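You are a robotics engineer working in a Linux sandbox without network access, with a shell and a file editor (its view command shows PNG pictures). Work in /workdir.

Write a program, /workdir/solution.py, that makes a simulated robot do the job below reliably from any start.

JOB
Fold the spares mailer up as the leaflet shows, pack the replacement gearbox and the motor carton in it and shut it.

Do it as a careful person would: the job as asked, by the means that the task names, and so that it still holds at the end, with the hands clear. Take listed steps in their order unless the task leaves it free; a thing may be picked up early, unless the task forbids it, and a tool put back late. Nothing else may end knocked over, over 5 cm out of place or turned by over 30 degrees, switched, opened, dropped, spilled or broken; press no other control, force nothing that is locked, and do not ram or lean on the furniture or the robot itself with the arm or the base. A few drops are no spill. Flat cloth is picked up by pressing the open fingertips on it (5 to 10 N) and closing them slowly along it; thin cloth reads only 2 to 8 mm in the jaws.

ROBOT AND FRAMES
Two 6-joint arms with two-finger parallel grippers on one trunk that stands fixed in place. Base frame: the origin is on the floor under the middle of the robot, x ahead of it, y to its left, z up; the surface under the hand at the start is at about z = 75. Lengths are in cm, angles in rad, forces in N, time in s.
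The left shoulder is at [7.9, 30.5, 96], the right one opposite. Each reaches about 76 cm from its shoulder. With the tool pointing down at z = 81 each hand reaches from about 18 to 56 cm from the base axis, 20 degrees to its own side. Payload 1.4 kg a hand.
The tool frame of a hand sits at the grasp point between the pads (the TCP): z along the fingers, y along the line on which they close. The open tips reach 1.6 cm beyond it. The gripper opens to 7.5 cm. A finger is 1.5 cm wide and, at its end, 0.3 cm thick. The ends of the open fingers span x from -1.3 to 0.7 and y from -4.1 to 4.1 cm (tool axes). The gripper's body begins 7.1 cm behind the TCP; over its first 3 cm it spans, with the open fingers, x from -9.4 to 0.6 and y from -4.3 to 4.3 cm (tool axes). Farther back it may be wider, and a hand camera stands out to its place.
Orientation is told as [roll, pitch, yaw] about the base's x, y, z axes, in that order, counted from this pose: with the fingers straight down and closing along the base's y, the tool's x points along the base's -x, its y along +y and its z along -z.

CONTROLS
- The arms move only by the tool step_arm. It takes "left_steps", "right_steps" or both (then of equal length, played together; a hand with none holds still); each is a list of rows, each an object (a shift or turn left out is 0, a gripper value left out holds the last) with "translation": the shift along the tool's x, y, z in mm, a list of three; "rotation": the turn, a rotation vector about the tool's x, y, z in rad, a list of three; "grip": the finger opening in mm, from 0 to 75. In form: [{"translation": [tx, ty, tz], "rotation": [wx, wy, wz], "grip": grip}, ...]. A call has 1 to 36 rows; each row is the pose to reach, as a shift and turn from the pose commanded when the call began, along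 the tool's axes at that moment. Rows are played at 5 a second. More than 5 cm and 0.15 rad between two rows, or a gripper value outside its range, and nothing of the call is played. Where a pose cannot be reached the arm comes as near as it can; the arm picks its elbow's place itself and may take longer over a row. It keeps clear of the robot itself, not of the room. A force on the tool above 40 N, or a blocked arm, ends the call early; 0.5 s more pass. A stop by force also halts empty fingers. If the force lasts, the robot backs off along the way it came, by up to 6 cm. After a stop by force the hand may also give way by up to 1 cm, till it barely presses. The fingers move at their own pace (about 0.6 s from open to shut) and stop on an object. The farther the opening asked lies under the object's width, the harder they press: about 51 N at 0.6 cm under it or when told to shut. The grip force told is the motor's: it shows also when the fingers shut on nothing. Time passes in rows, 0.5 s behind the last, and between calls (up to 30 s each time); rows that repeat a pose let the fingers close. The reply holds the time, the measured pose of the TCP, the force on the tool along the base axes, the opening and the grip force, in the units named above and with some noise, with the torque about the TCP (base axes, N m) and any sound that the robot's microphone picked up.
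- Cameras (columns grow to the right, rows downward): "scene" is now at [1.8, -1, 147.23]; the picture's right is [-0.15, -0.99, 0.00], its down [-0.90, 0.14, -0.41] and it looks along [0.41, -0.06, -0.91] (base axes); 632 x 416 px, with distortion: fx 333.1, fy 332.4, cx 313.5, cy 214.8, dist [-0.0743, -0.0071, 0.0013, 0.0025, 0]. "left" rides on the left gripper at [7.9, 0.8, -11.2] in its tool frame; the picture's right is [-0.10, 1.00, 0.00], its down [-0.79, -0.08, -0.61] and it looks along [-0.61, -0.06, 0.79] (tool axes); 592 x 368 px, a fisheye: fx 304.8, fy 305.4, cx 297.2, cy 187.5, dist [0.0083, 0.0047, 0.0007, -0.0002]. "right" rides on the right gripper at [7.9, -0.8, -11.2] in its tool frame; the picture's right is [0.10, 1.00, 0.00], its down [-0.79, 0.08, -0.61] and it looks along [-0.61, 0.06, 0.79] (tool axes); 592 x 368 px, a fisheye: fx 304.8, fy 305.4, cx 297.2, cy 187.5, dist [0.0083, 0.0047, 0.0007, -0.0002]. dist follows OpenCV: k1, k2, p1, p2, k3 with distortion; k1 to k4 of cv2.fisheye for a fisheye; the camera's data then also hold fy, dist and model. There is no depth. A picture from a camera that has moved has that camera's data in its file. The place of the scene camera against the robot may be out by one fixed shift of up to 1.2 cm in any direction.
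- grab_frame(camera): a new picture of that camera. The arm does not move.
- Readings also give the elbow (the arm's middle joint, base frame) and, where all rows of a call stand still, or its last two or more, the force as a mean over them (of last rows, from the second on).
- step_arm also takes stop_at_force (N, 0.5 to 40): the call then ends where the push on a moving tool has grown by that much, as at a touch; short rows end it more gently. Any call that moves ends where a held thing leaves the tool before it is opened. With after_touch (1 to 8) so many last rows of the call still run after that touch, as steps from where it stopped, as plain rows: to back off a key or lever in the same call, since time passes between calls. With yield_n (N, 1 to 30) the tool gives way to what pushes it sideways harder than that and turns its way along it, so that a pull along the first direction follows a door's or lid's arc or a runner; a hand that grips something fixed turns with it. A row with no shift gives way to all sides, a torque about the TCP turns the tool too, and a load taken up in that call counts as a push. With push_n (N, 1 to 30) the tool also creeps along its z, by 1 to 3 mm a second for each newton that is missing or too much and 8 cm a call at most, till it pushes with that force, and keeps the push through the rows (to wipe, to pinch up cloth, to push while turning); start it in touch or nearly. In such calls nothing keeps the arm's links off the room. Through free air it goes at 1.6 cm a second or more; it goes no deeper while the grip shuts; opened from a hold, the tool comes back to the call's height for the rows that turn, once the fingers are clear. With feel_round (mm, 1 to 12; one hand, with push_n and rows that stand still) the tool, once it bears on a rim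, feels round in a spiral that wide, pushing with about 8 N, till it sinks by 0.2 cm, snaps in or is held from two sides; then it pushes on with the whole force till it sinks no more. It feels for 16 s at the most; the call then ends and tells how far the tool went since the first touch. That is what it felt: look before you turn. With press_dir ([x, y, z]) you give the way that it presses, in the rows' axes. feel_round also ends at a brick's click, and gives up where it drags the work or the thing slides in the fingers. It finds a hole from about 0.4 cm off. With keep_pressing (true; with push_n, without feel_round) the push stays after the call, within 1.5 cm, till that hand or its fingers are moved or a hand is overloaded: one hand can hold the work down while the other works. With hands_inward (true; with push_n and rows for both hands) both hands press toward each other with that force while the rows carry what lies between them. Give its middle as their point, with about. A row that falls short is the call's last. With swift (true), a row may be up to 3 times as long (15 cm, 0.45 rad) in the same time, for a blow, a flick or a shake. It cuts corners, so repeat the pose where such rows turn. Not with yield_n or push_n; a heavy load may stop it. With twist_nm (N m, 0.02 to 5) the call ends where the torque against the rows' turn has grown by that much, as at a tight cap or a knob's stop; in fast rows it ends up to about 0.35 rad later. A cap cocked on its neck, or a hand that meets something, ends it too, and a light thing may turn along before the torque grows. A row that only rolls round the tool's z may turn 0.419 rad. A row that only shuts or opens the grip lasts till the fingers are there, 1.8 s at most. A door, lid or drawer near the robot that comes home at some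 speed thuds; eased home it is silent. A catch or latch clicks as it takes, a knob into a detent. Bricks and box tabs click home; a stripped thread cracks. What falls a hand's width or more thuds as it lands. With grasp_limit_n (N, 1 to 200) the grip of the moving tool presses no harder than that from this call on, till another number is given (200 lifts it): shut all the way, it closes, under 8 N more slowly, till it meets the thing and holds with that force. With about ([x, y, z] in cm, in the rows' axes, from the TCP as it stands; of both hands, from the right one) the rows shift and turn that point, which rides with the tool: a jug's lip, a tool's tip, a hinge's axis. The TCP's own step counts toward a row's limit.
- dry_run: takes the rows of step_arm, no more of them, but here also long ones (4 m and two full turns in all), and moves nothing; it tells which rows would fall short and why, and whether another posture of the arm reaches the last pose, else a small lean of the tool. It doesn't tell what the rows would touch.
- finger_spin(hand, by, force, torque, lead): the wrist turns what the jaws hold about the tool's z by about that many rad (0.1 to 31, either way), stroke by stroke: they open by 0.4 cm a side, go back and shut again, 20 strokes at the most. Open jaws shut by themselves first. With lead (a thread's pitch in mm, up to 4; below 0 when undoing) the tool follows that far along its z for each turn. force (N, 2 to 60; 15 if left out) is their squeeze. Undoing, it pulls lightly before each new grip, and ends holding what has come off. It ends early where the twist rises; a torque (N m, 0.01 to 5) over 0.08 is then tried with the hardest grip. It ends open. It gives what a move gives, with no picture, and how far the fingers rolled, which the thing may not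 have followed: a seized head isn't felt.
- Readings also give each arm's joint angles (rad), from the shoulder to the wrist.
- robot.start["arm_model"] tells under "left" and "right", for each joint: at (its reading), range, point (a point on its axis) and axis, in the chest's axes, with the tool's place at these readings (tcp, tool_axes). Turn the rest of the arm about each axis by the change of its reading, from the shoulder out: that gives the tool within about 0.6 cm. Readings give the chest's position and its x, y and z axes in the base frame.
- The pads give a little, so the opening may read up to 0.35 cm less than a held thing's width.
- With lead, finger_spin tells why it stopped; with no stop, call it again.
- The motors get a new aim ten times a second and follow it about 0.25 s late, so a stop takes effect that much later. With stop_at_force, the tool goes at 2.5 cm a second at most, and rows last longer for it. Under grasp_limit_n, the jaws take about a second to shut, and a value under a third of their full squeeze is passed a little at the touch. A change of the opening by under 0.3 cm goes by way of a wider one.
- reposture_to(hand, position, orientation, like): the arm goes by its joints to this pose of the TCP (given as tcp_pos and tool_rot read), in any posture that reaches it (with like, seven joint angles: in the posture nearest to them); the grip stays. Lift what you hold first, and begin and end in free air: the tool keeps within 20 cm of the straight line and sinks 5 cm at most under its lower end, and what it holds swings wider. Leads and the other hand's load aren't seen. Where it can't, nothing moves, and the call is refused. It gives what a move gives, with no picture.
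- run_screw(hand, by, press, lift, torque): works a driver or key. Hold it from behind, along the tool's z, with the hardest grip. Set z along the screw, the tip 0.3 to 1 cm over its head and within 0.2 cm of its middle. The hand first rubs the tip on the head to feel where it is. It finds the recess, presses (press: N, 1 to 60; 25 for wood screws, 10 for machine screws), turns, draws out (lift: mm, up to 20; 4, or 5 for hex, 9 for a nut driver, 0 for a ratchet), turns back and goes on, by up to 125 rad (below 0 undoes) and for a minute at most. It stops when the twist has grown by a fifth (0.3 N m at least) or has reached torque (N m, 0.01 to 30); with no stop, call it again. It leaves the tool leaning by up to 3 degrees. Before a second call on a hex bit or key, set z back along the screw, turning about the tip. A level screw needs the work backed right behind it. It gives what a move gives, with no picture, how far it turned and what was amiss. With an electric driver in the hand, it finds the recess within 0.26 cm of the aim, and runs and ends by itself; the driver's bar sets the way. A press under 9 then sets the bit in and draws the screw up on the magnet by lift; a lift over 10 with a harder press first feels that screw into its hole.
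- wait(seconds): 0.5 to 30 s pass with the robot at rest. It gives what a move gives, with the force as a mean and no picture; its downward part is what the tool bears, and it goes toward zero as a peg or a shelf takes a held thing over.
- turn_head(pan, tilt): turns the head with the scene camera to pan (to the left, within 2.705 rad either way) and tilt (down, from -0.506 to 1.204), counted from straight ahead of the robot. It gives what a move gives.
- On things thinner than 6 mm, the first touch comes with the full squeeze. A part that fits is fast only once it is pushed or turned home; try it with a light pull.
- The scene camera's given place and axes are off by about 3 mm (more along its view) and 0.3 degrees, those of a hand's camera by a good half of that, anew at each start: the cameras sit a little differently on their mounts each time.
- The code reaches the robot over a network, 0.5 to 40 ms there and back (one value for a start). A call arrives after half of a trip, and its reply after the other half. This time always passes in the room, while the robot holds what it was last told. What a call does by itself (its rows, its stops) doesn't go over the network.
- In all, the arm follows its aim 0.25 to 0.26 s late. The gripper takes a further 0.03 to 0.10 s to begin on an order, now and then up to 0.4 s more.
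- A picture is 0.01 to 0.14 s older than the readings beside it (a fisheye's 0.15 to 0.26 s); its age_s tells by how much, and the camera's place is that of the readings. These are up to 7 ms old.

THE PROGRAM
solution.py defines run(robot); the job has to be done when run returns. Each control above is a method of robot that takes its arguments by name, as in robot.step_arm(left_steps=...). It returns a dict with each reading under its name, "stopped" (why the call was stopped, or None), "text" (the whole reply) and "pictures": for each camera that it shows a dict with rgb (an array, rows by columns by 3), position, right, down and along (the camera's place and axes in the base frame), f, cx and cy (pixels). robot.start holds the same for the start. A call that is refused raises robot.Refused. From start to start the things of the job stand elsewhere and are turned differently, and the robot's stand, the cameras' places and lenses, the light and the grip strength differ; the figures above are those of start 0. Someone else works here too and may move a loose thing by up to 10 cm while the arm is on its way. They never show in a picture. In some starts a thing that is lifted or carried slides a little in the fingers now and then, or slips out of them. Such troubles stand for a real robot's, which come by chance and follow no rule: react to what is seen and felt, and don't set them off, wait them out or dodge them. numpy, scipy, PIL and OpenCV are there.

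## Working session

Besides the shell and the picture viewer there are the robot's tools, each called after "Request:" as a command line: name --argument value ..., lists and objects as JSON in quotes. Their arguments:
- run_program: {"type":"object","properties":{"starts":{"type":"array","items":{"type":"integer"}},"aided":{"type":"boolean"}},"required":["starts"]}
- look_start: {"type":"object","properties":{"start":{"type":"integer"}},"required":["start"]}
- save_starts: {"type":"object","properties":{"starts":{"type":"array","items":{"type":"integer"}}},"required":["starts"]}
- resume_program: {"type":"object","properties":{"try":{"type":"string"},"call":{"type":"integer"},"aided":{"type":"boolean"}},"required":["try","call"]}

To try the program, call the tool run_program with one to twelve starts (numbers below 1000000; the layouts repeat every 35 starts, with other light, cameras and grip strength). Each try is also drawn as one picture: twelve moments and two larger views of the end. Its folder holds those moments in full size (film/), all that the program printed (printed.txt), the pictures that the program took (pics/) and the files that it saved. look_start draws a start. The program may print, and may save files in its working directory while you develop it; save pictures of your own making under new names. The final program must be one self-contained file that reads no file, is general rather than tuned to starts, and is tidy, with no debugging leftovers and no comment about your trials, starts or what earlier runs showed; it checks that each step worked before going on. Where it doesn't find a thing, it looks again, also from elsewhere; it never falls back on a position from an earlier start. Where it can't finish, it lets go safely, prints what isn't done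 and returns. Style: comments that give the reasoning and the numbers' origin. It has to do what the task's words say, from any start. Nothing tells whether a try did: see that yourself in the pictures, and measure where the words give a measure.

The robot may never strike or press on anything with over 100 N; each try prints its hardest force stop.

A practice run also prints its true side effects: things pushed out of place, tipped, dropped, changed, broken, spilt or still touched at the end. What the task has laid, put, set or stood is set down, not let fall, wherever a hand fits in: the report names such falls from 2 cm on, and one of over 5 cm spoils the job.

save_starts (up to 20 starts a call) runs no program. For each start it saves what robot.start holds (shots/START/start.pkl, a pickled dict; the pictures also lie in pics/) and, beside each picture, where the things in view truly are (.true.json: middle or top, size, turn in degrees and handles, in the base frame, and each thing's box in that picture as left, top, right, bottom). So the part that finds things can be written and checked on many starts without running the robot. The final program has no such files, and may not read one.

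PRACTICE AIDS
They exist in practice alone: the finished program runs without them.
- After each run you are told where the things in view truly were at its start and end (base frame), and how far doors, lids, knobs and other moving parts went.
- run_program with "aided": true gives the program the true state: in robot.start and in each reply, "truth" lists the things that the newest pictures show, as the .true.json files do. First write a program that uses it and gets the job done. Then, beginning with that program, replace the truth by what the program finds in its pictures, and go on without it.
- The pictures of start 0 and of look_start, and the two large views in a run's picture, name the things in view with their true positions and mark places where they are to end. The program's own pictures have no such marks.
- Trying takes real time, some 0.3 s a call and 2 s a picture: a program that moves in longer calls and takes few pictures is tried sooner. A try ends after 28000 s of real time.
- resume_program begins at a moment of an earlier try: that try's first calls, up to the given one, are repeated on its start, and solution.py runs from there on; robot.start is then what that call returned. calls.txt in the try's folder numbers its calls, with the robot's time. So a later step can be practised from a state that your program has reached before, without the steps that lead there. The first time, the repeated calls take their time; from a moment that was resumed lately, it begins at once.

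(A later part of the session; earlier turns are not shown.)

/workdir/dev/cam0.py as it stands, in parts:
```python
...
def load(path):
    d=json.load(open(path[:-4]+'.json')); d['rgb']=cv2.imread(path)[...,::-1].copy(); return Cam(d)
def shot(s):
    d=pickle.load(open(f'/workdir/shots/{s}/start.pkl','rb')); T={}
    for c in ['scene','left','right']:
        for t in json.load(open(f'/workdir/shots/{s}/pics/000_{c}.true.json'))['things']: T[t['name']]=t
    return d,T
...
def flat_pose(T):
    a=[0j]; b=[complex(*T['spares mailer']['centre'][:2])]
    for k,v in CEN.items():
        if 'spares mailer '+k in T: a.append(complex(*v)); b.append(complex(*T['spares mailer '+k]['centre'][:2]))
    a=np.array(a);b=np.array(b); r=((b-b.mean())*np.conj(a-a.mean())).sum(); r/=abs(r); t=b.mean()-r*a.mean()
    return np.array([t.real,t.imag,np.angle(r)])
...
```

```bash
cd /workdir && cat dev/e18.py dev/mk2.sh dev/st.py dev/te.py dev/real.py dev/last.sh dev/f.sh
```

```text
def run(robot):
    global ONLY
    J=setup(robot); look=lambda:(see('scene'),J.eyes.look()); restore(); look()
    try:
        hold='left'
        for s in (OTHER[hold],hold):
            k=s[0]
            if s==hold: J.ears(s); look(); need(**{k+'fe':50,k+'be':50})
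            J.side_wall(s); look(); need(**{k+'t':70})
            J.wing(s); look()
            if s!=hold: J.change_hands(s); J.eyes.look()
        J.fold_tuck(s); look()
    except Failed as e: say(e); see('scene')
#!/bin/bash
cd /workdir; cat src/p1.py src/p3.py dev/te.py dev/cal24.py dev/real.py "$@" > solution.py; python3 -m py_compile solution.py; date
#!/usr/bin/env python3
"""st.py RUN TIME -> tmp/state.py and the call number"""
import sys,pickle,glob
d=glob.glob(f'/workdir/runs/{sys.argv[1]}*')[0]; t=float(sys.argv[2]); S=pickle.load(open(d+'/state.pkl','rb'))
open('/workdir/tmp/state.py','w').write('STATE='+repr(S[t])+'\n')
print(d,min((l.split() for l in open(d+'/calls.txt') if 'step_arm' in l),key=lambda l:abs(float(l[1])-t)))
class TruthEyes:
    def __init__(s,arms): s.arms=arms; s.look()
    def look(s,*a,**k):
        T=tru(s.arms.reply); m=T['spares mailer']; s.place=np.array([*m['centre'][:2],np.radians(m['yaw'])]); s.angle={k[14:]:v['now'] for k,v in T.items() if k.startswith('spares mailer ') and 'now' in v}; s.T=T

import pickle, time
np.set_printoptions(precision=1,suppress=True,linewidth=200)
SH={'front wall':'F','back wall':'B','lid':'LID','tuck flap':'T','left front ear':'lfe','right front ear':'rfe','left back ear':'lbe','right back ear':'rbe','left outer wall':'lo','right outer wall':'ro','left wall top':'lt','right wall top':'rt','left inner wall':'li','right inner wall':'ri','left lid wing':'lw','right lid wing':'rw'}
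_T={}
def tru(r):
    t=r['truth']; t=t['things'] if isinstance(t,dict) else t
    _T.update({x['name']:x for x in t}); return _T
def tline(r):
    T=tru(r); m=T['spares mailer']
    return f"M{m['centre']} {m['yaw']} tilt{m['tilt']} "+' '.join(f"{v}={T['spares mailer '+k]['now']:.0f}" for k,v in SH.items() if 'spares mailer '+k in T and abs(T['spares mailer '+k]['now'])>=1.5)
_out=open('log.txt','w')
def say(*a): print(*a,file=_out,flush=True)
def extra(r): return [l for l in r['text'].split('\n') if not l.startswith(('t:','left_','right_','left j','right j','chest','head','stops so'))]
ONLY=HANDS
def note(n,level=1):
    r=J.arms.reply; o=''
    for h in ONLY:
        s=J.side(h); A=np.array([s.u,s.v,UP]); o+=f" {h[0].upper()}{A@(J.arms.pose(h).tip-s.origin)}F{A@J.arms.exerted(h)}w{J.arms.width(h):.2f}"
    say(f"{'#' if level>1 else ''}{r['t']} {n}:{o} |",tline(r))
class Spy:
    def __init__(s,r): s.r=r; s.start=r.start; s.Refused=r.Refused; tru(r.start)
    def __getattr__(s,n):
        def f(**k):
            r=getattr(s.r,n)(**k)
            if 'truth' in r: tru(r)
            if n in ('step_arm','reposture_to') and extra(r): say('   !',r['t'],extra(r))
            return r
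        return f
def skew(v): return np.array([[0,-v[2],v[1]],[v[2],0,-v[0]],[-v[1],v[0],0]])
def old_basis(h,q):
    t,R,P,A=forward(h,q); p=t-R@TIP; tip=p+R@[0,0,1.6]; Jm=np.vstack([np.cross(A,tip-P).T,A.T])/57.3; Z=np.zeros((3,3))
    pts=[(1.47,(P[1]+P[2])/2,2),(0.98,(P[2]+P[3])/2,3),(0.47,(P[3]+P[4])/2,4),(0.4,P[4],5),(0.7,p+R@[-4.4,0,-9],6)]
    g=np.array([sum(m*.0981*((c-P[j])[0]*A[j][1]-(c-P[j])[1]*A[j][0]) for m,c,k in pts if j<k) for j in range(6)])-[0,7,5,.5,0,0]
    return np.hstack([Jm*1.5,np.vstack([R,Z])*.15,np.vstack([Z,R])/57.3*.3,np.vstack([np.eye(3),Z])*1.0,np.vstack([-skew(tip-P[0]),np.eye(3)])[:,:2]/57.3*1.0,(Jm*g)[:,1:5]*[.1,.1,.5,.5]])
def setup(robot):
    global J
    a=Arms(Spy(robot),lambda h,q:old_basis(h,q)@CAL[h]); J=Job(a,TruthEyes(a)); return J
def see(*c):
    for x in c: J.arms.robot.grab_frame(camera=x)
def sync(*hands):
    A=J.arms
    for h in hands or HANDS:
        p=A.reading(h); A.reply=A.robot.reposture_to(hand=h,position=A.reply[h+'_tcp_pos'],orientation=A.reply[h+'_tool_rot']); A.sent[h]=p; A.aim[h]=A.pose(h)
def need(**k):
    inv={v:n for n,v in SH.items()}
    for n,v in k.items():
        if _T['spares mailer '+inv[n]]['now']<v: raise Failed('need '+n)
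def soft_sync():
    A=J.arms
    for h in HANDS: A.sent[h]=A.reading(h); A.aim[h]=A.pose(h)
_S={}
_play0=Arms._play
def _play1(s,*a):
    try: _play0(s,*a)
    finally:
        _S[round(s.reply['t'],1)]={k:{h:(p.tip.tolist(),p.axes.tolist(),float(p.grip),p.force.tolist()) for h,p in getattr(s,k).items()} for k in ('sent','aim')}
        pickle.dump(_S,open('state.pkl','wb'))
Arms._play=_play1
def restore():
    for k,v in STATE.items(): setattr(J.arms,k,{h:Pose(p[0],np.array(p[1]),p[2],p[3]) for h,p in v.items()})
#!/bin/bash
cd /workdir; date; D=$(ls -d runs/*|tail -1); echo $D; grep -v "^#" $D/log.txt;  dev/mont.py tmp/m.png ${1:-3} ${2:-0.8} $(ls $D/pics/*.png | grep -v /000_|tail -${3:-9})
#!/usr/bin/env python3
import sys,re
last={}
for l in sys.stdin:
    l=l.rstrip()
    if '|' in l:
        a,b=l.split('|',1)
        def ch(m):
            k,v=m.group(1),float(m.group(2))
            if abs(v-last.get(k,0))<2: return ''
            last[k]=v; return m.group(0)
        for k in list(last):
            if k not in 'MLR' and f' {k}=' not in b and abs(last[k])>=3: b+=f' {k}=0'
        b=re.sub(r' (\w+)=(-?\d+)',ch,b)
        m=re.search(r'M\[(.*?)\] (\S+)',b)
        if m:
            v=[float(x) for x in m.group(1).split(',')[:2]]+[float(m.group(2))/5]
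            if max(abs(x-y) for x,y in zip(v,last.get('M',[0,0,0])))<0.35: b=b.replace(m.group(0),'')
            else: last['M']=v; b=b.replace(m.group(0),f'M {v[0]:.1f} {v[1]:.1f} {v[2]*5:.0f}')
        def hd(m):
            v=[float(x) for x in m.group(2).split()]+[float(x)/4 for x in m.group(3).split()]+[float(m.group(4))*3]; k=m.group(1)
            if max(abs(x-y) for x,y in zip(v,last.get(k,[99]*7)))<0.3: return ''
            last[k]=v; return f" {k} {' '.join(m.group(2).split())} F {' '.join(f'{4*x:.0f}' for x in v[3:6])}"+(f' w{m.group(4)}' if v[6]>.1 else '')
        a=re.sub(r' ([LR])\[(.*?)\]F\[(.*?)\]w(-?[\d.]+)',hd,a)
        l=re.sub(' +',' ',(a+'|'+b).replace(' tilt0','').replace(' tilt1 ',' ').replace('-0 ','0 '))
    print(l[:int(sys.argv[1]) if len(sys.argv)>1 else 230])
```

```bash
cd /workdir && cat dev/h.py dev/rep.py tmp/t3.py
```

```text
"""harness: runs src on the replica with truth"""
import sys; sys.path.insert(0,'/workdir/dev')
from rep import Rep
from lib0 import tru, tline
exec(open('/workdir/src/p1.py').read()); exec(open('/workdir/src/p3.py').read())
np.set_printoptions(precision=1,suppress=True,linewidth=200)
exec(open('/workdir/dev/te.py').read())
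QUIET=False; ONLY=HANDS
LEVEL=1
def note(n,level=1):
    if QUIET or level>LEVEL: return
    r=J.arms.reply; o=''
    for h in ONLY:
        s=J.side(h); A=np.array([s.u,s.v,UP]); o+=f" {h[0].upper()}{A@(J.arms.pose(h).tip-s.origin)}F{A@J.arms.exerted(h)}w{J.arms.width(h):.2f}"
    print(f"{r['t']} {n}:{o} |",tline(r),r['text'],{k:(v[0],v[-1]) for k,v in R.hits.items()} or ''); R.hits.clear(); R.snap(n)
def setup(pre={},**k):
    global R,J
    R=Rep(**k); R.preset(**pre); a=Arms(R,lambda h,q:np.zeros(6)); J=Job(a,TruthEyes(a)); return R,J
"""Local MuJoCo replica with the robot's API (dev only)."""
import numpy as np, mujoco, cv2, copy
from scipy.spatial import ConvexHull
from scipy.spatial.transform import Rotation as Rot
import sys; sys.path.insert(0,'/workdir/dev')
from lib0 import fk, ik, rpy_of, LO, HI, Rz, R0
TH=0.25
def mir(P,sx,sy=1): return [(sx*x,sy*y) for x,y in P]
def rect(x0,x1,y0,y1): return [(x0,y0),(x1,y0),(x1,y1),(x0,y1)]
EAR=[(8.49,4.95),(12.2,5.05),(12.65,5.4),(12.65,8.7),(10.3,10.25),(8.49,10.3)]
WING=[(7.7,10.85),(8.7,10.9),(10.2,11.7),(11.5,12.9),(12.65,14.6),(12.65,17.1),(7.7,18.9)]
TUCK=[(7.25,19.5),(7.25,22.65),(7.08,23.5),(6.6,24.2),(5.9,24.68),(5.05,24.85)]
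# name,parent,pivot,axis,crease length,polys
PAN=[('front wall','base',(0,-4.65),(-1,0),17,[rect(-8.49,8.49,-9.4,-4.65),rect(1.1,8.49,-10.5,-9.4),rect(-8.49,-1.1,-10.5,-9.4)]),
 ('back wall','base',(0,4.65),(1,0),17,[rect(-8.49,8.49,4.65,10.53)]),
 ('lid','back wall',(0,10.53),(1,0),15.4,[rect(-7.7,7.7,10.53,19.5)]),
 ('tuck flap','lid',(0,19.5),(1,0),14.5,[TUCK+mir(TUCK,-1)])]
for s,n in ((1,'right'),(-1,'left')):
    a=(0,-s)
    PAN+=[(n+' front ear','front wall',(8.49*s,-7),a,5.35,[mir(EAR,s,-1)]),(n+' back ear','back wall',(8.49*s,7),a,5.35,[mir(EAR,s)]),
      (n+' lid wing','lid',(7.7*s,15),a,8,[mir(WING,s)]),(n+' outer wall','base',(8.83*s,0),a,9.3,[mir(rect(8.83,14.72,-4.75,4.75),s)]),
      (n+' wall top',n+' outer wall',(14.72*s,0),a,8.8,[mir(rect(14.72,15.41,-4.4,4.4),s)]),
      (n+' inner wall',n+' wall top',(15.41*s,0),a,8.8,[mir([(15.41,-4.35),(21.05,-4.1),(21.05,4.1),(15.41,4.35)],s)])]
def box(x0,x1,y0,y1,z0,z1): return [(x,y,z) for x in (x0,x1) for y in (y0,y1) for z in (z0,z1)]
def cyl(a,b,r):
    a=np.array(a,float);b=np.array(b,float);d=(b-a)/np.linalg.norm(b-a);u=np.cross(d,[.3,.5,.81]);u/=np.linalg.norm(u);v=np.cross(d,u)
    return [c+r*(u*np.cos(t)+v*np.sin(t)) for c in (a,b) for t in np.arange(10)*np.pi/5]
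class Refused(Exception): pass
class Rep:
    Refused=Refused
    def __init__(s,pose=(38,0,-90),mu=(0.6,0.45,0.5),My=1.35,edge=20,items=((45,30,0),(45,-30,0)),seed=0,err=0,var=0,lim={},soft=(0.004,0.95,0.99)):
        s.geo=[]; meshes=[]; s.rng=np.random.default_rng(seed)
        def G(V,kind,col,mass=None):
            n=f'g{len(s.geo)}'; V=np.array(V,float); s.geo.append([n,V,col])
            meshes.append(f'<mesh name="{n}" vertex="{" ".join(f"{v:.5f}" for v in V.ravel()/100)}"/>')
            at={'card':f'contype="1" conaffinity="15" friction="{mu[2]}"','left':f'contype="2" conaffinity="13" priority="2" condim="4" friction="{mu[0]} 0.002"','right':f'contype="4" conaffinity="11" priority="2" condim="4" friction="{mu[0]} 0.002"'}[kind]
            return f'<geom name="{n}" type="mesh" mesh="{n}" {at} '+(f'mass="{mass}"' if mass else 'density="180"')+'/>'
        f=lambda v:' '.join(f'{x/100:.5f}' for x in v)
        def slab(P,o,col): return G([(x-o[0],y-o[1],z) for x,y in P for z in (-TH/2,TH/2)],'card',col)
        def kids(par,o):
            t=''
            for n,p,c,a,L,polys in PAN:
                if p!=par: continue
                col=(90,150,230) if 'ear' in n else (130,200,160) if 'wing' in n or 'tuck' in n else (110,165,205)
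                t+=f'<body name="{n}" pos="{f([c[0]-o[0],c[1]-o[1],0])}"><joint name="{n}" axis="{a[0]} {a[1]} 0" range="-1.5 {np.radians(lim.get(n,170 if n in ('front wall','back wall') else 170))}" armature="1e-5" damping="{L*3e-4}" frictionloss="{0.075*L/100}" solimpfriction="0.99 0.999 0.001" solreffriction="0.004 1"/>'+''.join(slab(P,c,col) for P in polys)+kids(n,c)+'</body>'
            return t
        W=f'<body name="base" pos="{f([pose[0],pose[1],75+TH/2])}" euler="0 0 {np.radians(pose[2])}"><joint type="free" armature="1e-5"/>'+slab(rect(-8.83,8.83,-4.65,4.65),(0,0),(95,145,185))+kids('base',(0,0))+'</body>'
        for n,p,z,m,c in (('replacement gearbox',items[0],(11.4,2.6,2.1),.08,(30,30,30)),('motor carton',items[1],(5.2,2.8,2.0),.03,(250,220,200))):
            W+=f'<body name="{n}" pos="{f([p[0],p[1],75.3+z[2]/2])}" euler="0 0 {np.radians(p[2])}"><freejoint/>'+G(box(*[k*v/2 for v in z for k in (-1,1)]),'card',c,m)+'</body>'
        act='';eq=''
        for h,sg in (('left',1),('right',-1)):
            D=(120,70,70) if sg>0 else (70,70,120); Wh=(220,220,220)
            J=lambda i,ax,ref=0:f'<joint name="{h}{i}" axis="{ax}" ref="{ref}" armature="{[.03,.03,.03,.01,.01,.01][i]}" damping="{[7,7,7,1.2,1.2,1.0][i]}" frictionloss="{[.4,.5,.4,.09,.1,.05][i]}" solimpfriction="0.99 0.999 0.001"/>'
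            fg=''
            for k in (1,-1):
                sec=[(1.3,-.4,.75,0,.2),(-1.6,-3.1,.8,.05,.55),(-5.2,-7.5,.8,.3,2.1),(-7,-7.5,.8,.37,2.3)]
                S=[[(x,k*y,z) for x in (a,b) for y in (c,d)] for z,a,b,c,d in sec]
                fg+=f'<body gravcomp="1"><joint name="{h}f{k}" type="slide" axis="0 {k} 0" range="0 0.0375" armature="0.5" damping="60"/>'+''.join(G(S[i]+S[i+1],h,D,.02) for i in range(3))+G([(x,k*y,z) for z,xs in ((1.2,(-.35,.7)),(-1.6,(-2,.7))) for x in xs for y in (-.02,.1)],h,D,.001).replace(f'friction="{mu[0]}','friction="1.1')+'</body>'
            W+=(f'<body pos="{f([6,30*sg,96])}" gravcomp="1">{J(0,f"0 0 {-sg}")}'+G(cyl((0,0,-6),(0,0,2),4),h,Wh,1)+
              f'<body pos="0.02 0 0" gravcomp="1">{J(1,"0 1 0")}'+G(cyl((0,0,0),(0,0,26.4),3.5),h,Wh,1.4)+
              f'<body pos="0 0 0.264" gravcomp="1">{J(2,"0 1 0",np.pi/2)}'+G(cyl((0,0,6),(24.5,0,6),3.2),h,Wh,1)+
              f'<body pos="0.245 0 0.06" gravcomp="1">{J(3,"0 1 0",np.pi/2)}'+G(cyl((0,-3.5,0),(0,3.5,0),3),h,D,.3)+G(cyl((2,0,-7.4),(8,0,-7.4),3),h,D,.2)+
              f'<body pos="0 0 -0.074" gravcomp="1">{J(4,f"{sg} 0 0",np.pi/2)}{J(5,f"0 0 {sg}")}'+G(cyl((0,0,3),(0,0,-7),3),h,D,.4)+
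              f'<body name="{h}tool" pos="-0.044 0 -0.1663" quat="0 0 1 0" gravcomp="1">'+G(box(-9.4,.6,-4.6,4.6,-10.1,-7.1),h,D,.5)+G(cyl((0,.8*sg,-9.5),(7.9,.8*sg,-12.5),.8),h,D,.01)+G(box(6.8,9.8,.8*sg-1.4,.8*sg+1.4,-13.5,-10.5),h,(40,40,40),.03)+fg+'</body>'*6)
            act+=''.join(f'<position joint="{h}{i}" kp="{k}"/>' for i,k in enumerate([80,80,80,10,10,10]))+f'<position name="{h}g" joint="{h}f1" kp="34000" forcerange="-102 102"/>'
            eq+=f'<joint joint1="{h}f1" joint2="{h}f-1" solref="0.004 1" solimp="0.99 0.999 0.001"/>'
        s.m=mujoco.MjModel.from_xml_string(f'''<mujoco><compiler angle="radian"/><option timestep="0.001" integrator="implicitfast" cone="elliptic" impratio="100" noslip_iterations="0"><flag multiccd="enable"/></option>
<default><geom solref="{soft[0]} 1" solimp="{soft[1]} {soft[2]} 0.001"/><joint solreflimit="0.004 1" solimplimit="0.98 0.995 0.001"/></default><asset>{"".join(meshes)}</asset>
<worldbody><geom name="table" type="box" size="0.4 1 0.05" pos="{edge/100+.4} 0 0.7" contype="8" conaffinity="7" priority="1" friction="{mu[1]}"/>{W}</worldbody><equality>{eq}</equality><actuator>{act}</actuator></mujoco>''')
        m=s.m; s.d=d=mujoco.MjData(m); s.edge=edge
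        for g in s.geo:
            H=ConvexHull(g[1]); F={}
            for t,e in zip(H.simplices,H.equations): F.setdefault(tuple(np.round(e,3)),set()).update(t)
            g+=[m.geom(g[0]).bodyid[0],[(np.array(e[:3]),list(v)) for e,v in F.items()]]
        s.jid=np.array([m.joint(p[0]).id for p in PAN]); s.qa=m.jnt_qposadr[s.jid]; s.My=np.array([(My if p[0] in ('front wall','back wall') else 1.15 if p[3][0] else 0.95 if 'top' in p[0] else 0.8)*p[4]/100 for p in PAN])*(1+var*s.rng.uniform(-1,1,len(PAN))); s.mx=np.full(len(PAN),np.radians(14.))
        s.aq={h:m.joint(h+'0').qposadr[0] for h in ('left','right')}; s.ac={'left':0,'right':7}
        s.off={h:s.rng.normal(0,err,3) for h in s.aq}
        s.cmd={}; s.g={}; s.lock={'left':False,'right':False}; s.film=[]; s.every=0; s.views=[(-60,30),(0,89)]; s.hits={}; s.sound=''
        for h,sg in (('left',1),('right',-1)):
            s.cmd[h]=(np.array([30,32.*sg,96]),R0.copy()); q=ik(h,*s.cmd[h])[0]; d.qpos[s.aq[h]:s.aq[h]+8]=[*q,.0375,.0375]; d.ctrl[s.ac[h]:s.ac[h]+7]=[*q,.0375]; s.g[h]=75
        s.run(0.2); s.start=s.reply()
    def preset(s,**mx):
        from lib0 import SH
        for i,p in enumerate(PAN):
            v=mx.get(SH[p[0]])
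            if v is None: continue
            v=np.atleast_1d(v); s.m.qpos_spring[s.qa[i]]=np.radians(v[0]); s.d.qpos[s.qa[i]]=np.radians(v[-1])
        mujoco.mj_forward(s.m,s.d); s.run(0.3); s.start=s.reply()
    def creep(s,dt):
        q=s.d.qpos[s.qa]; r=s.m.qpos_spring[s.qa]; y=.244
        r=np.maximum(r,np.minimum(q-y,.55*(q-y))); r=np.minimum(r,np.maximum(q+y,.58*(q+y))); r=r+np.maximum(.66*(q-y)-r,0)*(q>y)*(1-np.exp(-dt/6.6))
        s.m.qpos_spring[s.qa]=r; s.m.jnt_stiffness[s.jid]=s.My/(y+.72*abs(r))
    def run(s,T,qt=None):
        m,d=s.m,s.d; n=max(1,int(round(T/0.02))); c0=d.ctrl.copy()
        for k in range(n):
            for h,a in s.ac.items():
                if qt and h in qt: d.ctrl[a:a+6]=c0[a:a+6]+(qt[h]-c0[a:a+6])*(k+1)/n
                d.ctrl[a+6]+=np.clip((s.g[h]/2000 if s.g[h]>0 else -.003)-d.ctrl[a+6],-.00125,.00125)
            s.creep(0.02)
            for h in s.lock:
                j=[m.joint(h+n) for n in (' outer wall',' wall top',' inner wall')]; a=np.cumsum([d.qpos[x.qposadr[0]] for x in j])
                if not s.lock[h] and np.array([5.89,.69,5.8])@np.cos(a)>-.95 and abs(a[0]-1.57)<.2 and a[2]>4: s.lock[h]=True; s.sound='sound: a click'
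                if s.lock[h]:
                    for x in j[1:]: m.jnt_range[x.id]=[1.55,1.6]
            mujoco.mj_step(m,d,20)
            if d.ncon:
                ct=m.geom_contype[d.contact.geom]; 
                if (ct.sum(1)==6).any(): s.hits.setdefault('hands',[]).append(round(d.time,1))
            if s.every and int(d.time/s.every+1e-6)>int((d.time-.02)/s.every+1e-6): s.snap()
    def reply(s,stopped=None):
        d=s.d; r=dict(t=round(d.time,1),stopped=stopped,text=s.sound,pictures={}); s.sound=''
        for h,a in s.aq.items():
            q=d.qpos[a:a+6].copy(); p,R,P,A=fk(h,q,True); J=np.vstack([np.cross(A,(p-P)/100).T,A.T]); w=-np.linalg.lstsq(J.T,d.actuator_force[s.ac[h]:s.ac[h]+6],rcond=1e-2)[0]
            r.update({h+'_tcp_pos':np.round(p-s.off[h],2).tolist(),h+'_tool_rot':rpy_of(R).tolist(),h+'_force':np.round(w[:3],1).tolist(),h+'_width':round(max(0,(d.qpos[a+6]+d.qpos[a+7])*100),2),h+'_joint angles':np.insert(q,2,0).tolist()})
        T=[]
        for n,b in (('spares mailer','base'),('replacement gearbox',)*2,('motor carton',)*2):
            B=d.body(b); R=B.xmat.reshape(3,3); T.append(dict(name=n,centre=np.round(B.xpos*100,2).tolist(),yaw=round(np.degrees(np.arctan2(R[1,0],R[0,0])),1),tilt=round(np.degrees(np.arccos(min(1,R[2,2]))))))
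        for p,a in zip(PAN,s.qa): T.append(dict(name='spares mailer '+p[0],now=round(np.degrees(d.qpos[a]),1)))
        r['truth']=T; return r
    def step_arm(s,left_steps=None,right_steps=None,swift=False,grasp_limit_n=None,**kw):
        rows={h:v for h,v in (('left',left_steps),('right',right_steps)) if v}; c0=dict(s.cmd); k=3 if swift else 1
        for h in rows:
            if grasp_limit_n: s.m.actuator(h+'g').forcerange=np.array([-2,2])*min(51,grasp_limit_n)
        for i in range(len(next(iter(rows.values())))):
            qt={}
            for h,v in rows.items():
                p,R=c0[h]; w=v[i]; n=(p+R@np.array(w.get('translation',[0,0,0]))/10,R@Rot.from_rotvec(w.get('rotation',[0,0,0])).as_matrix())
                if np.linalg.norm(n[0]-s.cmd[h][0])>5*k or Rot.from_matrix(n[1].T@s.cmd[h][1]).magnitude()>.15*k: raise Refused('row too long')
                s.cmd[h]=n; s.g[h]=w.get('grip',s.g[h]); q,mg=ik(h,n[0]+s.off[h],n[1]); qt[h]=np.clip(q,LO,HI)
                cm=n[0]+n[1]@[7.9,0,-11.2]
                if cm[0]<19 and cm[2]<88: s.hits.setdefault('plate '+h,[]).append(round(s.d.time,1))
                if mg<0: s.hits.setdefault('reach '+h,[]).append(round(s.d.time,1))
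            s.run(0.2,qt)
        s.run(0.4); return s.reply()
    def wait(s,seconds): s.creep(seconds); s.run(min(seconds,.5)); return s.reply()
    def grab_frame(s,camera): return dict(pictures={},truth=s.reply()['truth'])
    def turn_head(s,pan,tilt): return s.reply()
    def draw(s,az,el,W=380,H=300,sc=8,c=(0,2,7)):
        B=s.d.body('base'); R=B.xmat.reshape(3,3); M=Rz(np.arctan2(R[1,0],R[0,0])); c=B.xpos*100+M@c
        a,e=np.radians([az,el]); back=M@[np.sin(a)*np.cos(e),-np.cos(a)*np.cos(e),np.sin(e)]; rt=M@[np.cos(a),np.sin(a),0]; V=np.array([rt,-np.cross(back,rt),-back])
        im=np.full((H,W,3),245,np.uint8); Z=np.full((H,W),1e9,np.float32); light=np.array([-.3,-.5,-.8])
        for n,P,col,b,F in s.geo:
            if col==(220,220,220) or any(k in s.m.body(b).name for k in getattr(s,'hide',())): continue
            R=V@s.d.xmat[b].reshape(3,3); Q=(P@R.T+V@(s.d.xpos[b]*100-c))*sc+[W/2,H/2,0]
            for nn,ix in F:
                nn=R@nn
                if nn[2]>-.02: continue
                q=Q[ix]; x0,y0=np.maximum(np.floor(q[:,:2].min(0)).astype(int),0); x1,y1=np.minimum(np.ceil(q[:,:2].max(0)).astype(int)+1,[W,H])
                if x1<=x0 or y1<=y0: continue
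                hull=cv2.convexHull(np.round((q[:,:2]-[x0,y0])*16).astype(np.int32)); mk=np.zeros((y1-y0,x1-x0),np.uint8); cv2.fillConvexPoly(mk,hull,1,8,4); cv2.polylines(mk,[hull],True,2,1,8,4)
                z=np.clip(q[0,2]-((np.arange(x0,x1)[None]-q[0,0])*nn[0]+(np.arange(y0,y1)[:,None]-q[0,1])*nn[1])/nn[2],q[:,2].min(),q[:,2].max())
                zz=Z[y0:y1,x0:x1]; k=(mk>0)&(z<zz); zz[k]=z[k]; cc=np.array(col)*(.6+.4*max(0,nn@light)); im[y0:y1,x0:x1][k]=cc; im[y0:y1,x0:x1][k&(mk==2)]=cc*.5
        return im
    def snap(s,txt=''):
        im=np.vstack([s.draw(*v) for v in s.views]); cv2.putText(im,f'{s.d.time:.1f} {txt}',(3,14),0,.5,(0,0,200),1); im[:,-1]=0; im[-1]=0; s.film.append(im)
    def save(s,path='/workdir/tmp/m.png',cols=4,n=8):
        F=s.film
        if not F: return
        if len(F)>n: F=[F[int(round(i))] for i in np.linspace(0,len(F)-1,n)]
        cols=min(cols,len(F)); F=F+[0*F[0]]*(-len(F)%cols); cv2.imwrite(path,np.vstack([np.hstack(F[i:i+cols]) for i in range(0,len(F),cols)]))
if __name__=='__main__':
    import time
    r=Rep(); r.snap(); r.preset(F=140,B=140,lfe=140,rfe=140,lbe=140,rbe=140,ro=60,rt=110,ri=70); t=time.time(); r.run(5); print(time.time()-t); r.snap(); r.save()
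    from lib0 import tline; print(tline(r.reply()))
def _rep(s,hand,position,orientation):
    s.cmd[hand]=(np.array(position,float),Rot.from_euler('xyz',orientation).as_matrix()@R0); return s.reply()
Rep.reposture_to=_rep
exec(open('/workdir/dev/h.py').read())
R,J=setup(pose=(41.5,0,0),items=((41.5,-1.5,0),(41.5,2,0)),pre=dict(F=(86,89),B=(84,89),LID=-10,T=float(sys.argv[1]),lfe=(85,89),rfe=(85,89),lbe=(80,89),rbe=(80,89),lo=(48,90),ro=(48,90),lt=(48,90),rt=(48,90),li=(55,90),ri=(55,90),lw=86,rw=96)); R.views=[(90,3,380,260,11,(0,0,9))]; R.hide=['right ']
J.shut(); R.save(n=12)
```

```bash
cd /workdir && cat dev/cam0.py dev/fit0.py && ls shots/0 shots/0/pics && python3 -c "
import json;d=json.load(open('shots/0/pics/000_scene.true.json'));print(json.dumps(d)[:1800])"
```

```text
import numpy as np, cv2, json, pickle, glob
from scipy.spatial.transform import Rotation as Rot
class Cam:
    def __init__(s,d):
        s.p=np.array(d['position'],float); A=np.column_stack([d['right'],d['down'],d['along']]); s.R=Rot.from_matrix(A).as_matrix()
        s.f=np.array([d['f'],d['fy']]); s.c=np.array([d['cx'],d['cy']]); s.k=np.array(d['dist']); s.fish=d['model']=='fisheye'; s.rgb=d.get('rgb')
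    def pix(s,Q):
        x,y,z=Q[...,0],Q[...,1],Q[...,2]; k=s.k
        if s.fish:
            r=np.hypot(x,y)+1e-9; t=np.arctan2(r,z); t2=t*t
            g=t*(1+t2*(k[0]+t2*(k[1]+t2*(k[2]+t2*k[3]))))/r; u,v=x*g,y*g
        else:
            z=np.maximum(z,1e-3); x=x/z;y=y/z; r2=np.minimum(x*x+y*y,2.5); g=1+r2*(k[0]+r2*(k[1]+r2*k[4]))
            u=x*g+2*k[2]*x*y+k[3]*(r2+2*x*x); v=y*g+k[2]*(r2+2*y*y)+2*k[3]*x*y
        return np.stack([u,v],-1)*s.f+s.c
    def proj(s,P): return s.pix((np.asarray(P,float)-s.p)@s.R)
    def ray(s,uv):
        uv=np.asarray(uv,float).reshape(-1,1,2); K=np.array([[s.f[0],0,s.c[0]],[0,s.f[1],s.c[1]],[0,0,1]])
        n=(cv2.fisheye.undistortPoints(uv,K,s.k) if s.fish else cv2.undistortPoints(uv,K,s.k)).reshape(-1,2)
        d=np.c_[n,np.ones(len(n))]; return (d/np.linalg.norm(d,axis=1)[:,None])@s.R.T
def load(path):
    d=json.load(open(path[:-4]+'.json')); d['rgb']=cv2.imread(path)[...,::-1].copy(); return Cam(d)
def shot(s):
    d=pickle.load(open(f'/workdir/shots/{s}/start.pkl','rb')); T={}
    for c in ['scene','left','right']:
        for t in json.load(open(f'/workdir/shots/{s}/pics/000_{c}.true.json'))['things']: T[t['name']]=t
    return d,T
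CEN={'back wall':(0,7.6),'front wall':(0,-7.57),'left back ear':(-10.5,7.44),'left front ear':(-10.5,-7.44),'right back ear':(10.5,7.44),'right front ear':(10.5,-7.44),'left inner wall':(-18.27,0),'right inner wall':(18.27,0),'left outer wall':(-11.8,0),'right outer wall':(11.8,0),'left wall top':(-15.08,0),'right wall top':(15.08,0),'lid':(0,15.06),'tuck flap':(0,22.12),'left lid wing':(-9.82,15),'right lid wing':(9.82,15)}
def flat_pose(T):
    a=[0j]; b=[complex(*T['spares mailer']['centre'][:2])]
    for k,v in CEN.items():
        if 'spares mailer '+k in T: a.append(complex(*v)); b.append(complex(*T['spares mailer '+k]['centre'][:2]))
    a=np.array(a);b=np.array(b); r=((b-b.mean())*np.conj(a-a.mean())).sum(); r/=abs(r); t=b.mean()-r*a.mean()
    return np.array([t.real,t.imag,np.angle(r)])
def rect(cam,pose,res=20,ext=(-23,23,-12,26),z=75.25):
    X,Y=np.meshgrid(np.arange(ext[0],ext[1],1/res),np.arange(ext[3],ext[2],-1/res)); c,s=np.cos(pose[2]),np.sin(pose[2])
    uv=cam.proj(np.stack([pose[0]+c*X-s*Y,pose[1]+s*X+c*Y,0*X+z],-1)).astype(np.float32)
    return cv2.remap(cam.rgb,uv[...,0],uv[...,1],cv2.INTER_CUBIC)
exec(open('/workdir/dev/lib0.py').read()); exec(open('/workdir/dev/cam0.py').read())
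HALF=[(1.1,-10.5),(8.49,-10.5),(8.6,-10.3),(10.3,-10.2),(12.65,-8.7),(12.65,-5.4),None,(12.9,-4.75),(14.72,-4.75),None,(14.9,-4.4),(21.05,-4.1),(21.05,-1.1),None,(21.05,1.1),(21.05,4.1),(14.9,4.4),None,(14.72,4.75),(12.9,4.75),None,(12.65,5.4),(12.65,8.7),(10.3,10.2),None,(9.5,11.25),(10.2,11.7),(11.5,12.9),(12.65,14.6),(12.65,17.1),(7.9,18.85),None,(7.25,19.7),(7.25,22.65),(7.08,23.5),(6.6,24.2),(5.9,24.68),(5.05,24.85),(0,24.85)]
def outline(step=0.4):
    P=[];N=[];I=[]
    for i,(a,b) in enumerate(zip(HALF,HALF[1:])):
        if a is None or b is None: continue
        a=np.array(a);b=np.array(b);L=np.linalg.norm(b-a);n=max(1,int(L/step));t=(b-a)/L
        for k in range(n):
            p=a+(b-a)*(k+.5)/n
            for s in (1,-1): P.append([s*p[0],p[1],0.25]);N.append([s*t[1],-t[0],0]);I.append((i,(k+.5)/n))
    return np.array(P),np.array(N),np.array(I)
OP,ON,OI=outline()
def cardness(rgb):
    f=cv2.GaussianBlur(rgb.astype(np.float32),(0,0),0.8); s=f.sum(-1); c=(f[...,0]-f[...,2])/(s+1)
    br=s>0.55*np.percentile(s,90); v=c[br]; lo,hi=np.percentile(v,[8,97])
    for _ in range(5): m=(lo+hi)/2; lo,hi=np.median(v[v<m]),np.median(v[v>=m])
    y=(c-lo)/(hi-lo)*s; y/=np.median(y[br&(c>m)])
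    dark=cv2.morphologyEx((s<0.42*np.percentile(s,90)).astype(np.uint8),cv2.MORPH_OPEN,np.ones((9,9),np.uint8))
    return y,cv2.dilate(dark,np.ones((9,9),np.uint8))
def fitcam(cam,pose,draw=None,ranges=(45,30,20,12,8,5,4,4)):
    y,dark=cardness(cam.rgb); M=Rz(pose[2]); P=OP@M.T+[pose[0],pose[1],75]; N=ON@M.T; Tn=np.cross([0,0,1],N)
    p0,Rc=cam.p.copy(),cam.R.copy(); x=np.zeros(6); H,W=y.shape
    def pr(x,P): return cam.pix((P-p0-x[:3])@(Rot.from_rotvec(x[3:]).as_matrix()@Rc))
    for rg in ranges:
        uv=pr(x,P); t=pr(x,P+0.05*Tn)-uv; t/=np.linalg.norm(t,axis=1)[:,None]; n=np.c_[t[:,1],-t[:,0]]; n*=np.sign(((pr(x,P+0.05*N)-uv)*n).sum(1))[:,None]
        d=np.arange(-rg-3,rg+3.1,0.5); S=(uv[:,None]+d[None,:,None]*n[:,None]).astype(np.float32)
        v=cv2.remap(y,S[...,0],S[...,1],cv2.INTER_LINEAR); bad=cv2.remap(dark,S[...,0],S[...,1],cv2.INTER_NEAREST,borderValue=1)>0
        g=v[:,:-6]-v[:,6:]; g[bad[:,:-6]|bad[:,6:]]=0; dd=d[3:-3]
        k=(np.minimum(g,0.8)*(1-0.4*np.abs(dd)/rg)).argmax(1); i=np.arange(len(k))
        for _ in range(4): k=np.clip(k,1,len(dd)-2); k=k+(g[i,k+1]>g[i,k])-(g[i,k-1]>g[i,k])
        k=np.clip(k,1,len(dd)-2); a,b,c=g[i,k-1],g[i,k],g[i,k+1]; ok=(b>0.3)&(a>0)&(c>0)
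        off=dd[k]+0.25*np.clip((a-c)/(a-2*b+c-1e-9),-1,1); tg=(uv+off[:,None]*n)[ok]; n=n[ok]; Q=P[ok]
        for it in range(3):
            f=lambda x:((pr(x,Q)-tg)*n).sum(1); r=f(x); J=np.stack([(f(x+1e-4*e)-r)/1e-4 for e in np.eye(6)],1)
            sg=max(0.7,rg/5); w=1/(1+(r/sg)**2)/sg**2; L=np.diag([1,1,1,100,100,100.])
            x=x-np.linalg.solve(J.T@(w[:,None]*J)+L,J.T@(w*r)+L@x)
    cam.p=p0+x[:3]; cam.R=Rot.from_rotvec(x[3:]).as_matrix()@Rc
    if draw:
        im=cv2.resize(cam.rgb[...,::-1],None,fx=2,fy=2)
        for u,o in zip(pr(x,P),ok): cv2.circle(im,(int(u[0]*2+1),int(u[1]*2+1)),1,(0,255,0) if o else (0,0,255),-1)
        cv2.imwrite(draw,im)
    return x,ok,np.median(np.abs(r)),tg
def skew(v): return np.array([[0,-v[2],v[1]],[v[2],0,-v[0]],[-v[1],v[0],0]])
def grav(p,R,P,A):
    pts=[(1.47,(P[1]+P[2])/2,2),(0.98,(P[2]+P[3])/2,3),(0.47,(P[3]+P[4])/2,4),(0.4,P[4],5),(0.7,p+R@[-4.4,0,-9],6)]
    return np.array([sum(m*np.cross(c-P[j],[0,0,-.0981])@A[j] for m,c,k in pts if j<k) for j in range(6)])
def basis(h,q):
    p,R,P,A=fk(h,q,True); tip=p+R@[0,0,1.6]; J=np.vstack([np.cross(A,tip-P).T,A.T])/57.3; Z=np.zeros((3,3))
    g=grav(p,R,P,A)-[0,7,5,.5,0,0]
    return np.hstack([J*1.5,np.vstack([R,Z])*.15,np.vstack([Z,R])/57.3*.3,np.vstack([np.eye(3),Z])*1.0,np.vstack([-skew(tip-P[0]),np.eye(3)])[:,:2]/57.3*1.0,(J*g)[:,1:5]*[.1,.1,.5,.5]])
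def calib(rec,h):
    X=[];Y=[];w=np.array([10,10,10,300,300,300.])
    for e in rec:
        if e['h']!=h or e['tag'][0]!='p': continue
        x=e['x']; q=q6(e['r'],h); p,R=fk(h,q); X.append(basis(h,q)*w[:,None]); Y.append(w*np.r_[x[:3]+np.cross(x[3:],p+R@[0,0,1.6]-e['p0']),x[3:]])
    X=np.vstack(X);Y=np.concatenate(Y); return np.linalg.solve(X.T@X+np.eye(X.shape[1]),X.T@Y)
class Lab:
    def __init__(s,robot,cal,fp=None):
        np.set_printoptions(precision=2,suppress=True,linewidth=200)
        s.b=Bot(robot); s.r=robot; s.cal=cal; s.out=open('log.txt','w'); s.t0=time.time()
        s.place(flat_pose(tru(robot.start)) if fp is None else fp)
    def place(s,fp): s.fp=fp; s.c=np.array([*fp[:2],75.]); s.M=Rz(fp[2])
    def pose(s,h,tip,z,x,g=0):
        R=s.M@frame(z,x); t=s.c+s.M@np.array(tip,float); e=basis(h,ik(h,t-R@[0,0,1.6],R)[0])@s.cal[h]
        R=Rot.from_rotvec(-e[3:]).as_matrix()@R; p=t-e[:3]-R@[0,0,1.6]
        if ik(h,p,R)[1]<0: s.say('UNREACH',h,tip,ik(h,p,R))
        return (p,R,g)
    def go(s,L=None,R=None,**kw): return s.b.go(left=L and s.pose('left',*L),right=R and s.pose('right',*R),**kw)
    def path(s,h,P,**kw): return s.b.play({h:[s.pose(h,*p) for p in P]},**kw)
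    def tip(s,h):
        p,R=s.b.meas(h); return s.M.T@(p+R@[0,0,1.6]+(basis(h,q6(s.b.last,h))@s.cal[h])[:3]-s.c)
    def say(s,*a): print(*a,file=s.out,flush=True)
    def log(s,n,h='right'):
        r=s.b.last; x=[l for l in r['text'].split('\n') if not l.startswith(('t:','left_','right_','left j','right j','chest','head'))]
        s.say(n,f"t={r['t']} tip={s.tip(h)} F={np.round(s.M.T@r[h+'_force'])} w={r[h+'_width']}|",tline(r),x or '')
    def see(s,h,fit=False):
        r=s.r.grab_frame(camera=h)
        if fit:
            c=Cam(r['pictures'][h]); p,R=s.b.meas(h); m=c.R.T@(p+R@[0,0,1.6]-c.p); x,ok,e,_=fitcam(c,s.fp); s.say('   seen tip',s.M.T@(c.p+c.R@m-s.c),ok.sum(),round(e,2))
shots/0:
pics
start.pkl

shots/0/pics:
000_left.json
000_left.png
000_left.true.json
000_right.json
000_right.png
000_right.true.json
000_scene.json
000_scene.png
000_scene.true.json
{"time_s": 0.0, "things": [{"name": "spares mailer", "centre": [33.2, -15.6, 75.1], "size": [17.6, 9.3, 0.3], "yaw": 154.0, "tilt": 0, "foot_top_z": [75.0, 75.3], "box": [328, 176, 383, 252]}, {"name": "replacement gearbox", "centre": [44.2, 22.8, 76.0], "size": [11.4, 2.6, 2.1], "yaw": -78.0, "tilt": 0, "foot_top_z": [75.0, 77.1], "box": [168, 180, 218, 207]}, {"name": "spares mailer inside", "top": [33.1, -16.0, 75.3], "size": [13.2, 6.6], "yaw": 154.0}, {"name": "motor carton", "centre": [33.6, -43.9, 76.0], "size": [5.2, 2.8, 2.0], "yaw": -156.0, "tilt": 0, "foot_top_z": [75.0, 77.0], "box": [457, 181, 482, 206]}, {"name": "spares mailer left lid wing", "centre": [35.6, -33.4, 75.1], "handles": [[37.1, -35.1, 75.1]], "moves": "turns", "axis": [-0.43, -0.9, 0.0], "pivot": [33.7, -32.3, 75.1], "now": 0.0, "shut_open": [90.0, 0.0], "box": [407, 184, 440, 205]}, {"name": "spares mailer lid", "centre": [26.7,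 -29.2, 75.1], "moves": "turns", "axis": [-0.9, 0.43, 0.0], "pivot": [28.7, -25.1, 75.1], "now": -0.0, "shut_open": [90.0, 0.0], "box": [394, 196, 443, 262]}, {"name": "spares mailer left back ear", "centre": [39.5, -26.8, 75.1], "handles": [[40.9, -27.1, 75.1]], "moves": "turns", "axis": [-0.43, -0.9, 0.0], "pivot": [37.6, -26.2, 75.1], "now": 0.0, "shut_open": [90.0, 0.0], "box": [384, 173, 406, 193]}, {"name": "spares mailer back wall", "centre": [29.9, -22.5, 75.1], "moves": "turns", "axis": [-0.9, 0.43, 0.0], "pivot": [31.2, -19.8, 75.1], "now": -0.0, "shut_open": [90.0, 0.0], "box": [368, 188, 407, 258]}, {"name": "spares mailer tuck flap", "centre": [23.7, -35.5, 75.1], "handles": [[22.9, -37.2, 75.1]], "moves": "turns", "axis": [-0.9, 0.43, 0.0], "pivot": [24.8, -33.2, 75.1], "now": -0.0, "shut_open": [90.0, 0.0], "box": [434, 208, 463, 261]}, {"name": "spare
```

```bash
cd /workdir && cat > tmp/a.py <<'E'
exec(open('/workdir/dev/cam0.py').read())
for s in range(35):
    d,T=shot(s); p=flat_pose(T); o=f'{s:2d} M {p[0]:.0f} {p[1]:.0f} {np.degrees(p[2]):.0f}'
    for n,sg in (('replacement gearbox',1),('motor carton',-1)):
        if n in T:
            c=T[n]['centre']; v=np.array(c[:2])-[6,30*sg]; m=(T[n]['yaw']-np.degrees(np.arctan2(v[1],v[0]))+90)%180-90
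            o+=f' | {c[0]:.0f} {c[1]:.0f} r{np.hypot(*v):.0f} mis{m:.0f}'
        else: o+=' | -'
    print(o, [k for k in T if 'spares' not in k and k not in ('replacement gearbox','motor carton')] if s==0 else '')
E
python3 tmp/a.py
```

```text
 0 M 33 -16 154 | 44 23 r39 mis-67 | 34 -44 r31 mis51 []
 1 M 47 9 -93 | 57 33 r51 mis-29 | 53 -35 r48 mis59 
 2 M 46 -8 -12 | 44 30 r38 mis27 | 51 -25 r45 mis-19 
 3 M 45 -7 -86 | 62 14 r59 mis59 | 57 -24 r51 mis45 
 4 M 47 17 -99 | 51 46 r48 mis-70 | 57 -24 r51 mis-13 
 5 M 48 1 -53 | 46 31 r40 mis-36 | 50 -35 r44 mis88 
 6 M 48 -5 -65 | 60 20 r54 mis-7 | 42 -32 r36 mis87 
 7 M 42 -0 -25 | 33 50 r33 mis-46 | 32 -18 r29 mis17 
 8 M 44 -8 18 | 36 24 r31 mis35 | 26 -35 r21 mis-29 
 9 M 43 -6 -8 | 40 34 r34 mis38 | 39 -36 r34 mis-25 
10 M 48 2 -95 | 57 42 r52 mis10 | 62 -23 r57 mis-80 
11 M 47 -6 -139 | 49 39 r44 mis-25 | 61 -41 r56 mis23 
12 M 38 -6 -80 | 28 34 r23 mis75 | 25 -21 r21 mis54 
13 M 35 -8 166 | 32 19 r29 mis47 | 21 -38 r16 mis-7 
14 M 47 10 55 | 55 32 r49 mis24 | 53 -19 r48 mis60 
15 M 48 -3 146 | 40 36 r34 mis-81 | 39 -40 r34 mis-83 
16 M 46 1 -162 | 48 25 r43 mis8 | 32 -16 r30 mis-18 
17 M 39 -12 -147 | 32 19 r28 mis-59 | 34 -44 r32 mis63 
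18 M 39 -1 84 | 46 39 r41 mis-86 | 34 -31 r28 mis43 
19 M 47 -20 24 | 41 16 r38 mis11 | 49 -37 r43 mis-24 
20 M 45 -6 -132 | 48 34 r42 mis-23 | 47 -35 r42 mis14 
21 M 42 -2 152 | 42 39 r37 mis53 | 45 -31 r39 mis64 
22 M 51 14 140 | 42 47 r40 mis76 | 45 -26 r39 mis-70 
23 M 25 -15 -113 | 22 16 r21 mis-73 | 30 -38 r26 mis-15 
24 M 38 -1 -107 | 56 16 r52 mis-87 | 53 -25 r47 mis0 
25 M 39 2 -109 | 52 26 r46 mis-50 | 59 -18 r55 mis54 
26 M 40 -11 55 | 33 22 r28 mis-26 | 35 -42 r31 mis26 
27 M 30 -20 -174 | 33 9 r34 mis-40 | 42 -48 r40 mis41 
28 M 31 -6 -64 | 49 18 r45 mis-17 | 45 -34 r40 mis-49 
29 M 39 -19 -121 | 37 4 r40 mis10 | 50 -46 r47 mis-88 
30 M 40 2 -20 | 36 39 r31 mis67 | 32 -12 r31 mis-87 
31 M 46 18 -134 | 46 36 r40 mis15 | 41 -10 r41 mis-64 
32 M 46 11 -124 | 36 30 r30 mis20 | 40 -17 r36 mis-57 
33 M 41 5 -82 | 46 29 r40 mis-68 | 30 -10 r31 mis-80 
34 M 36 -11 -145 | 46 23 r41 mis-19 | 31 -40 r27 mis65 
```

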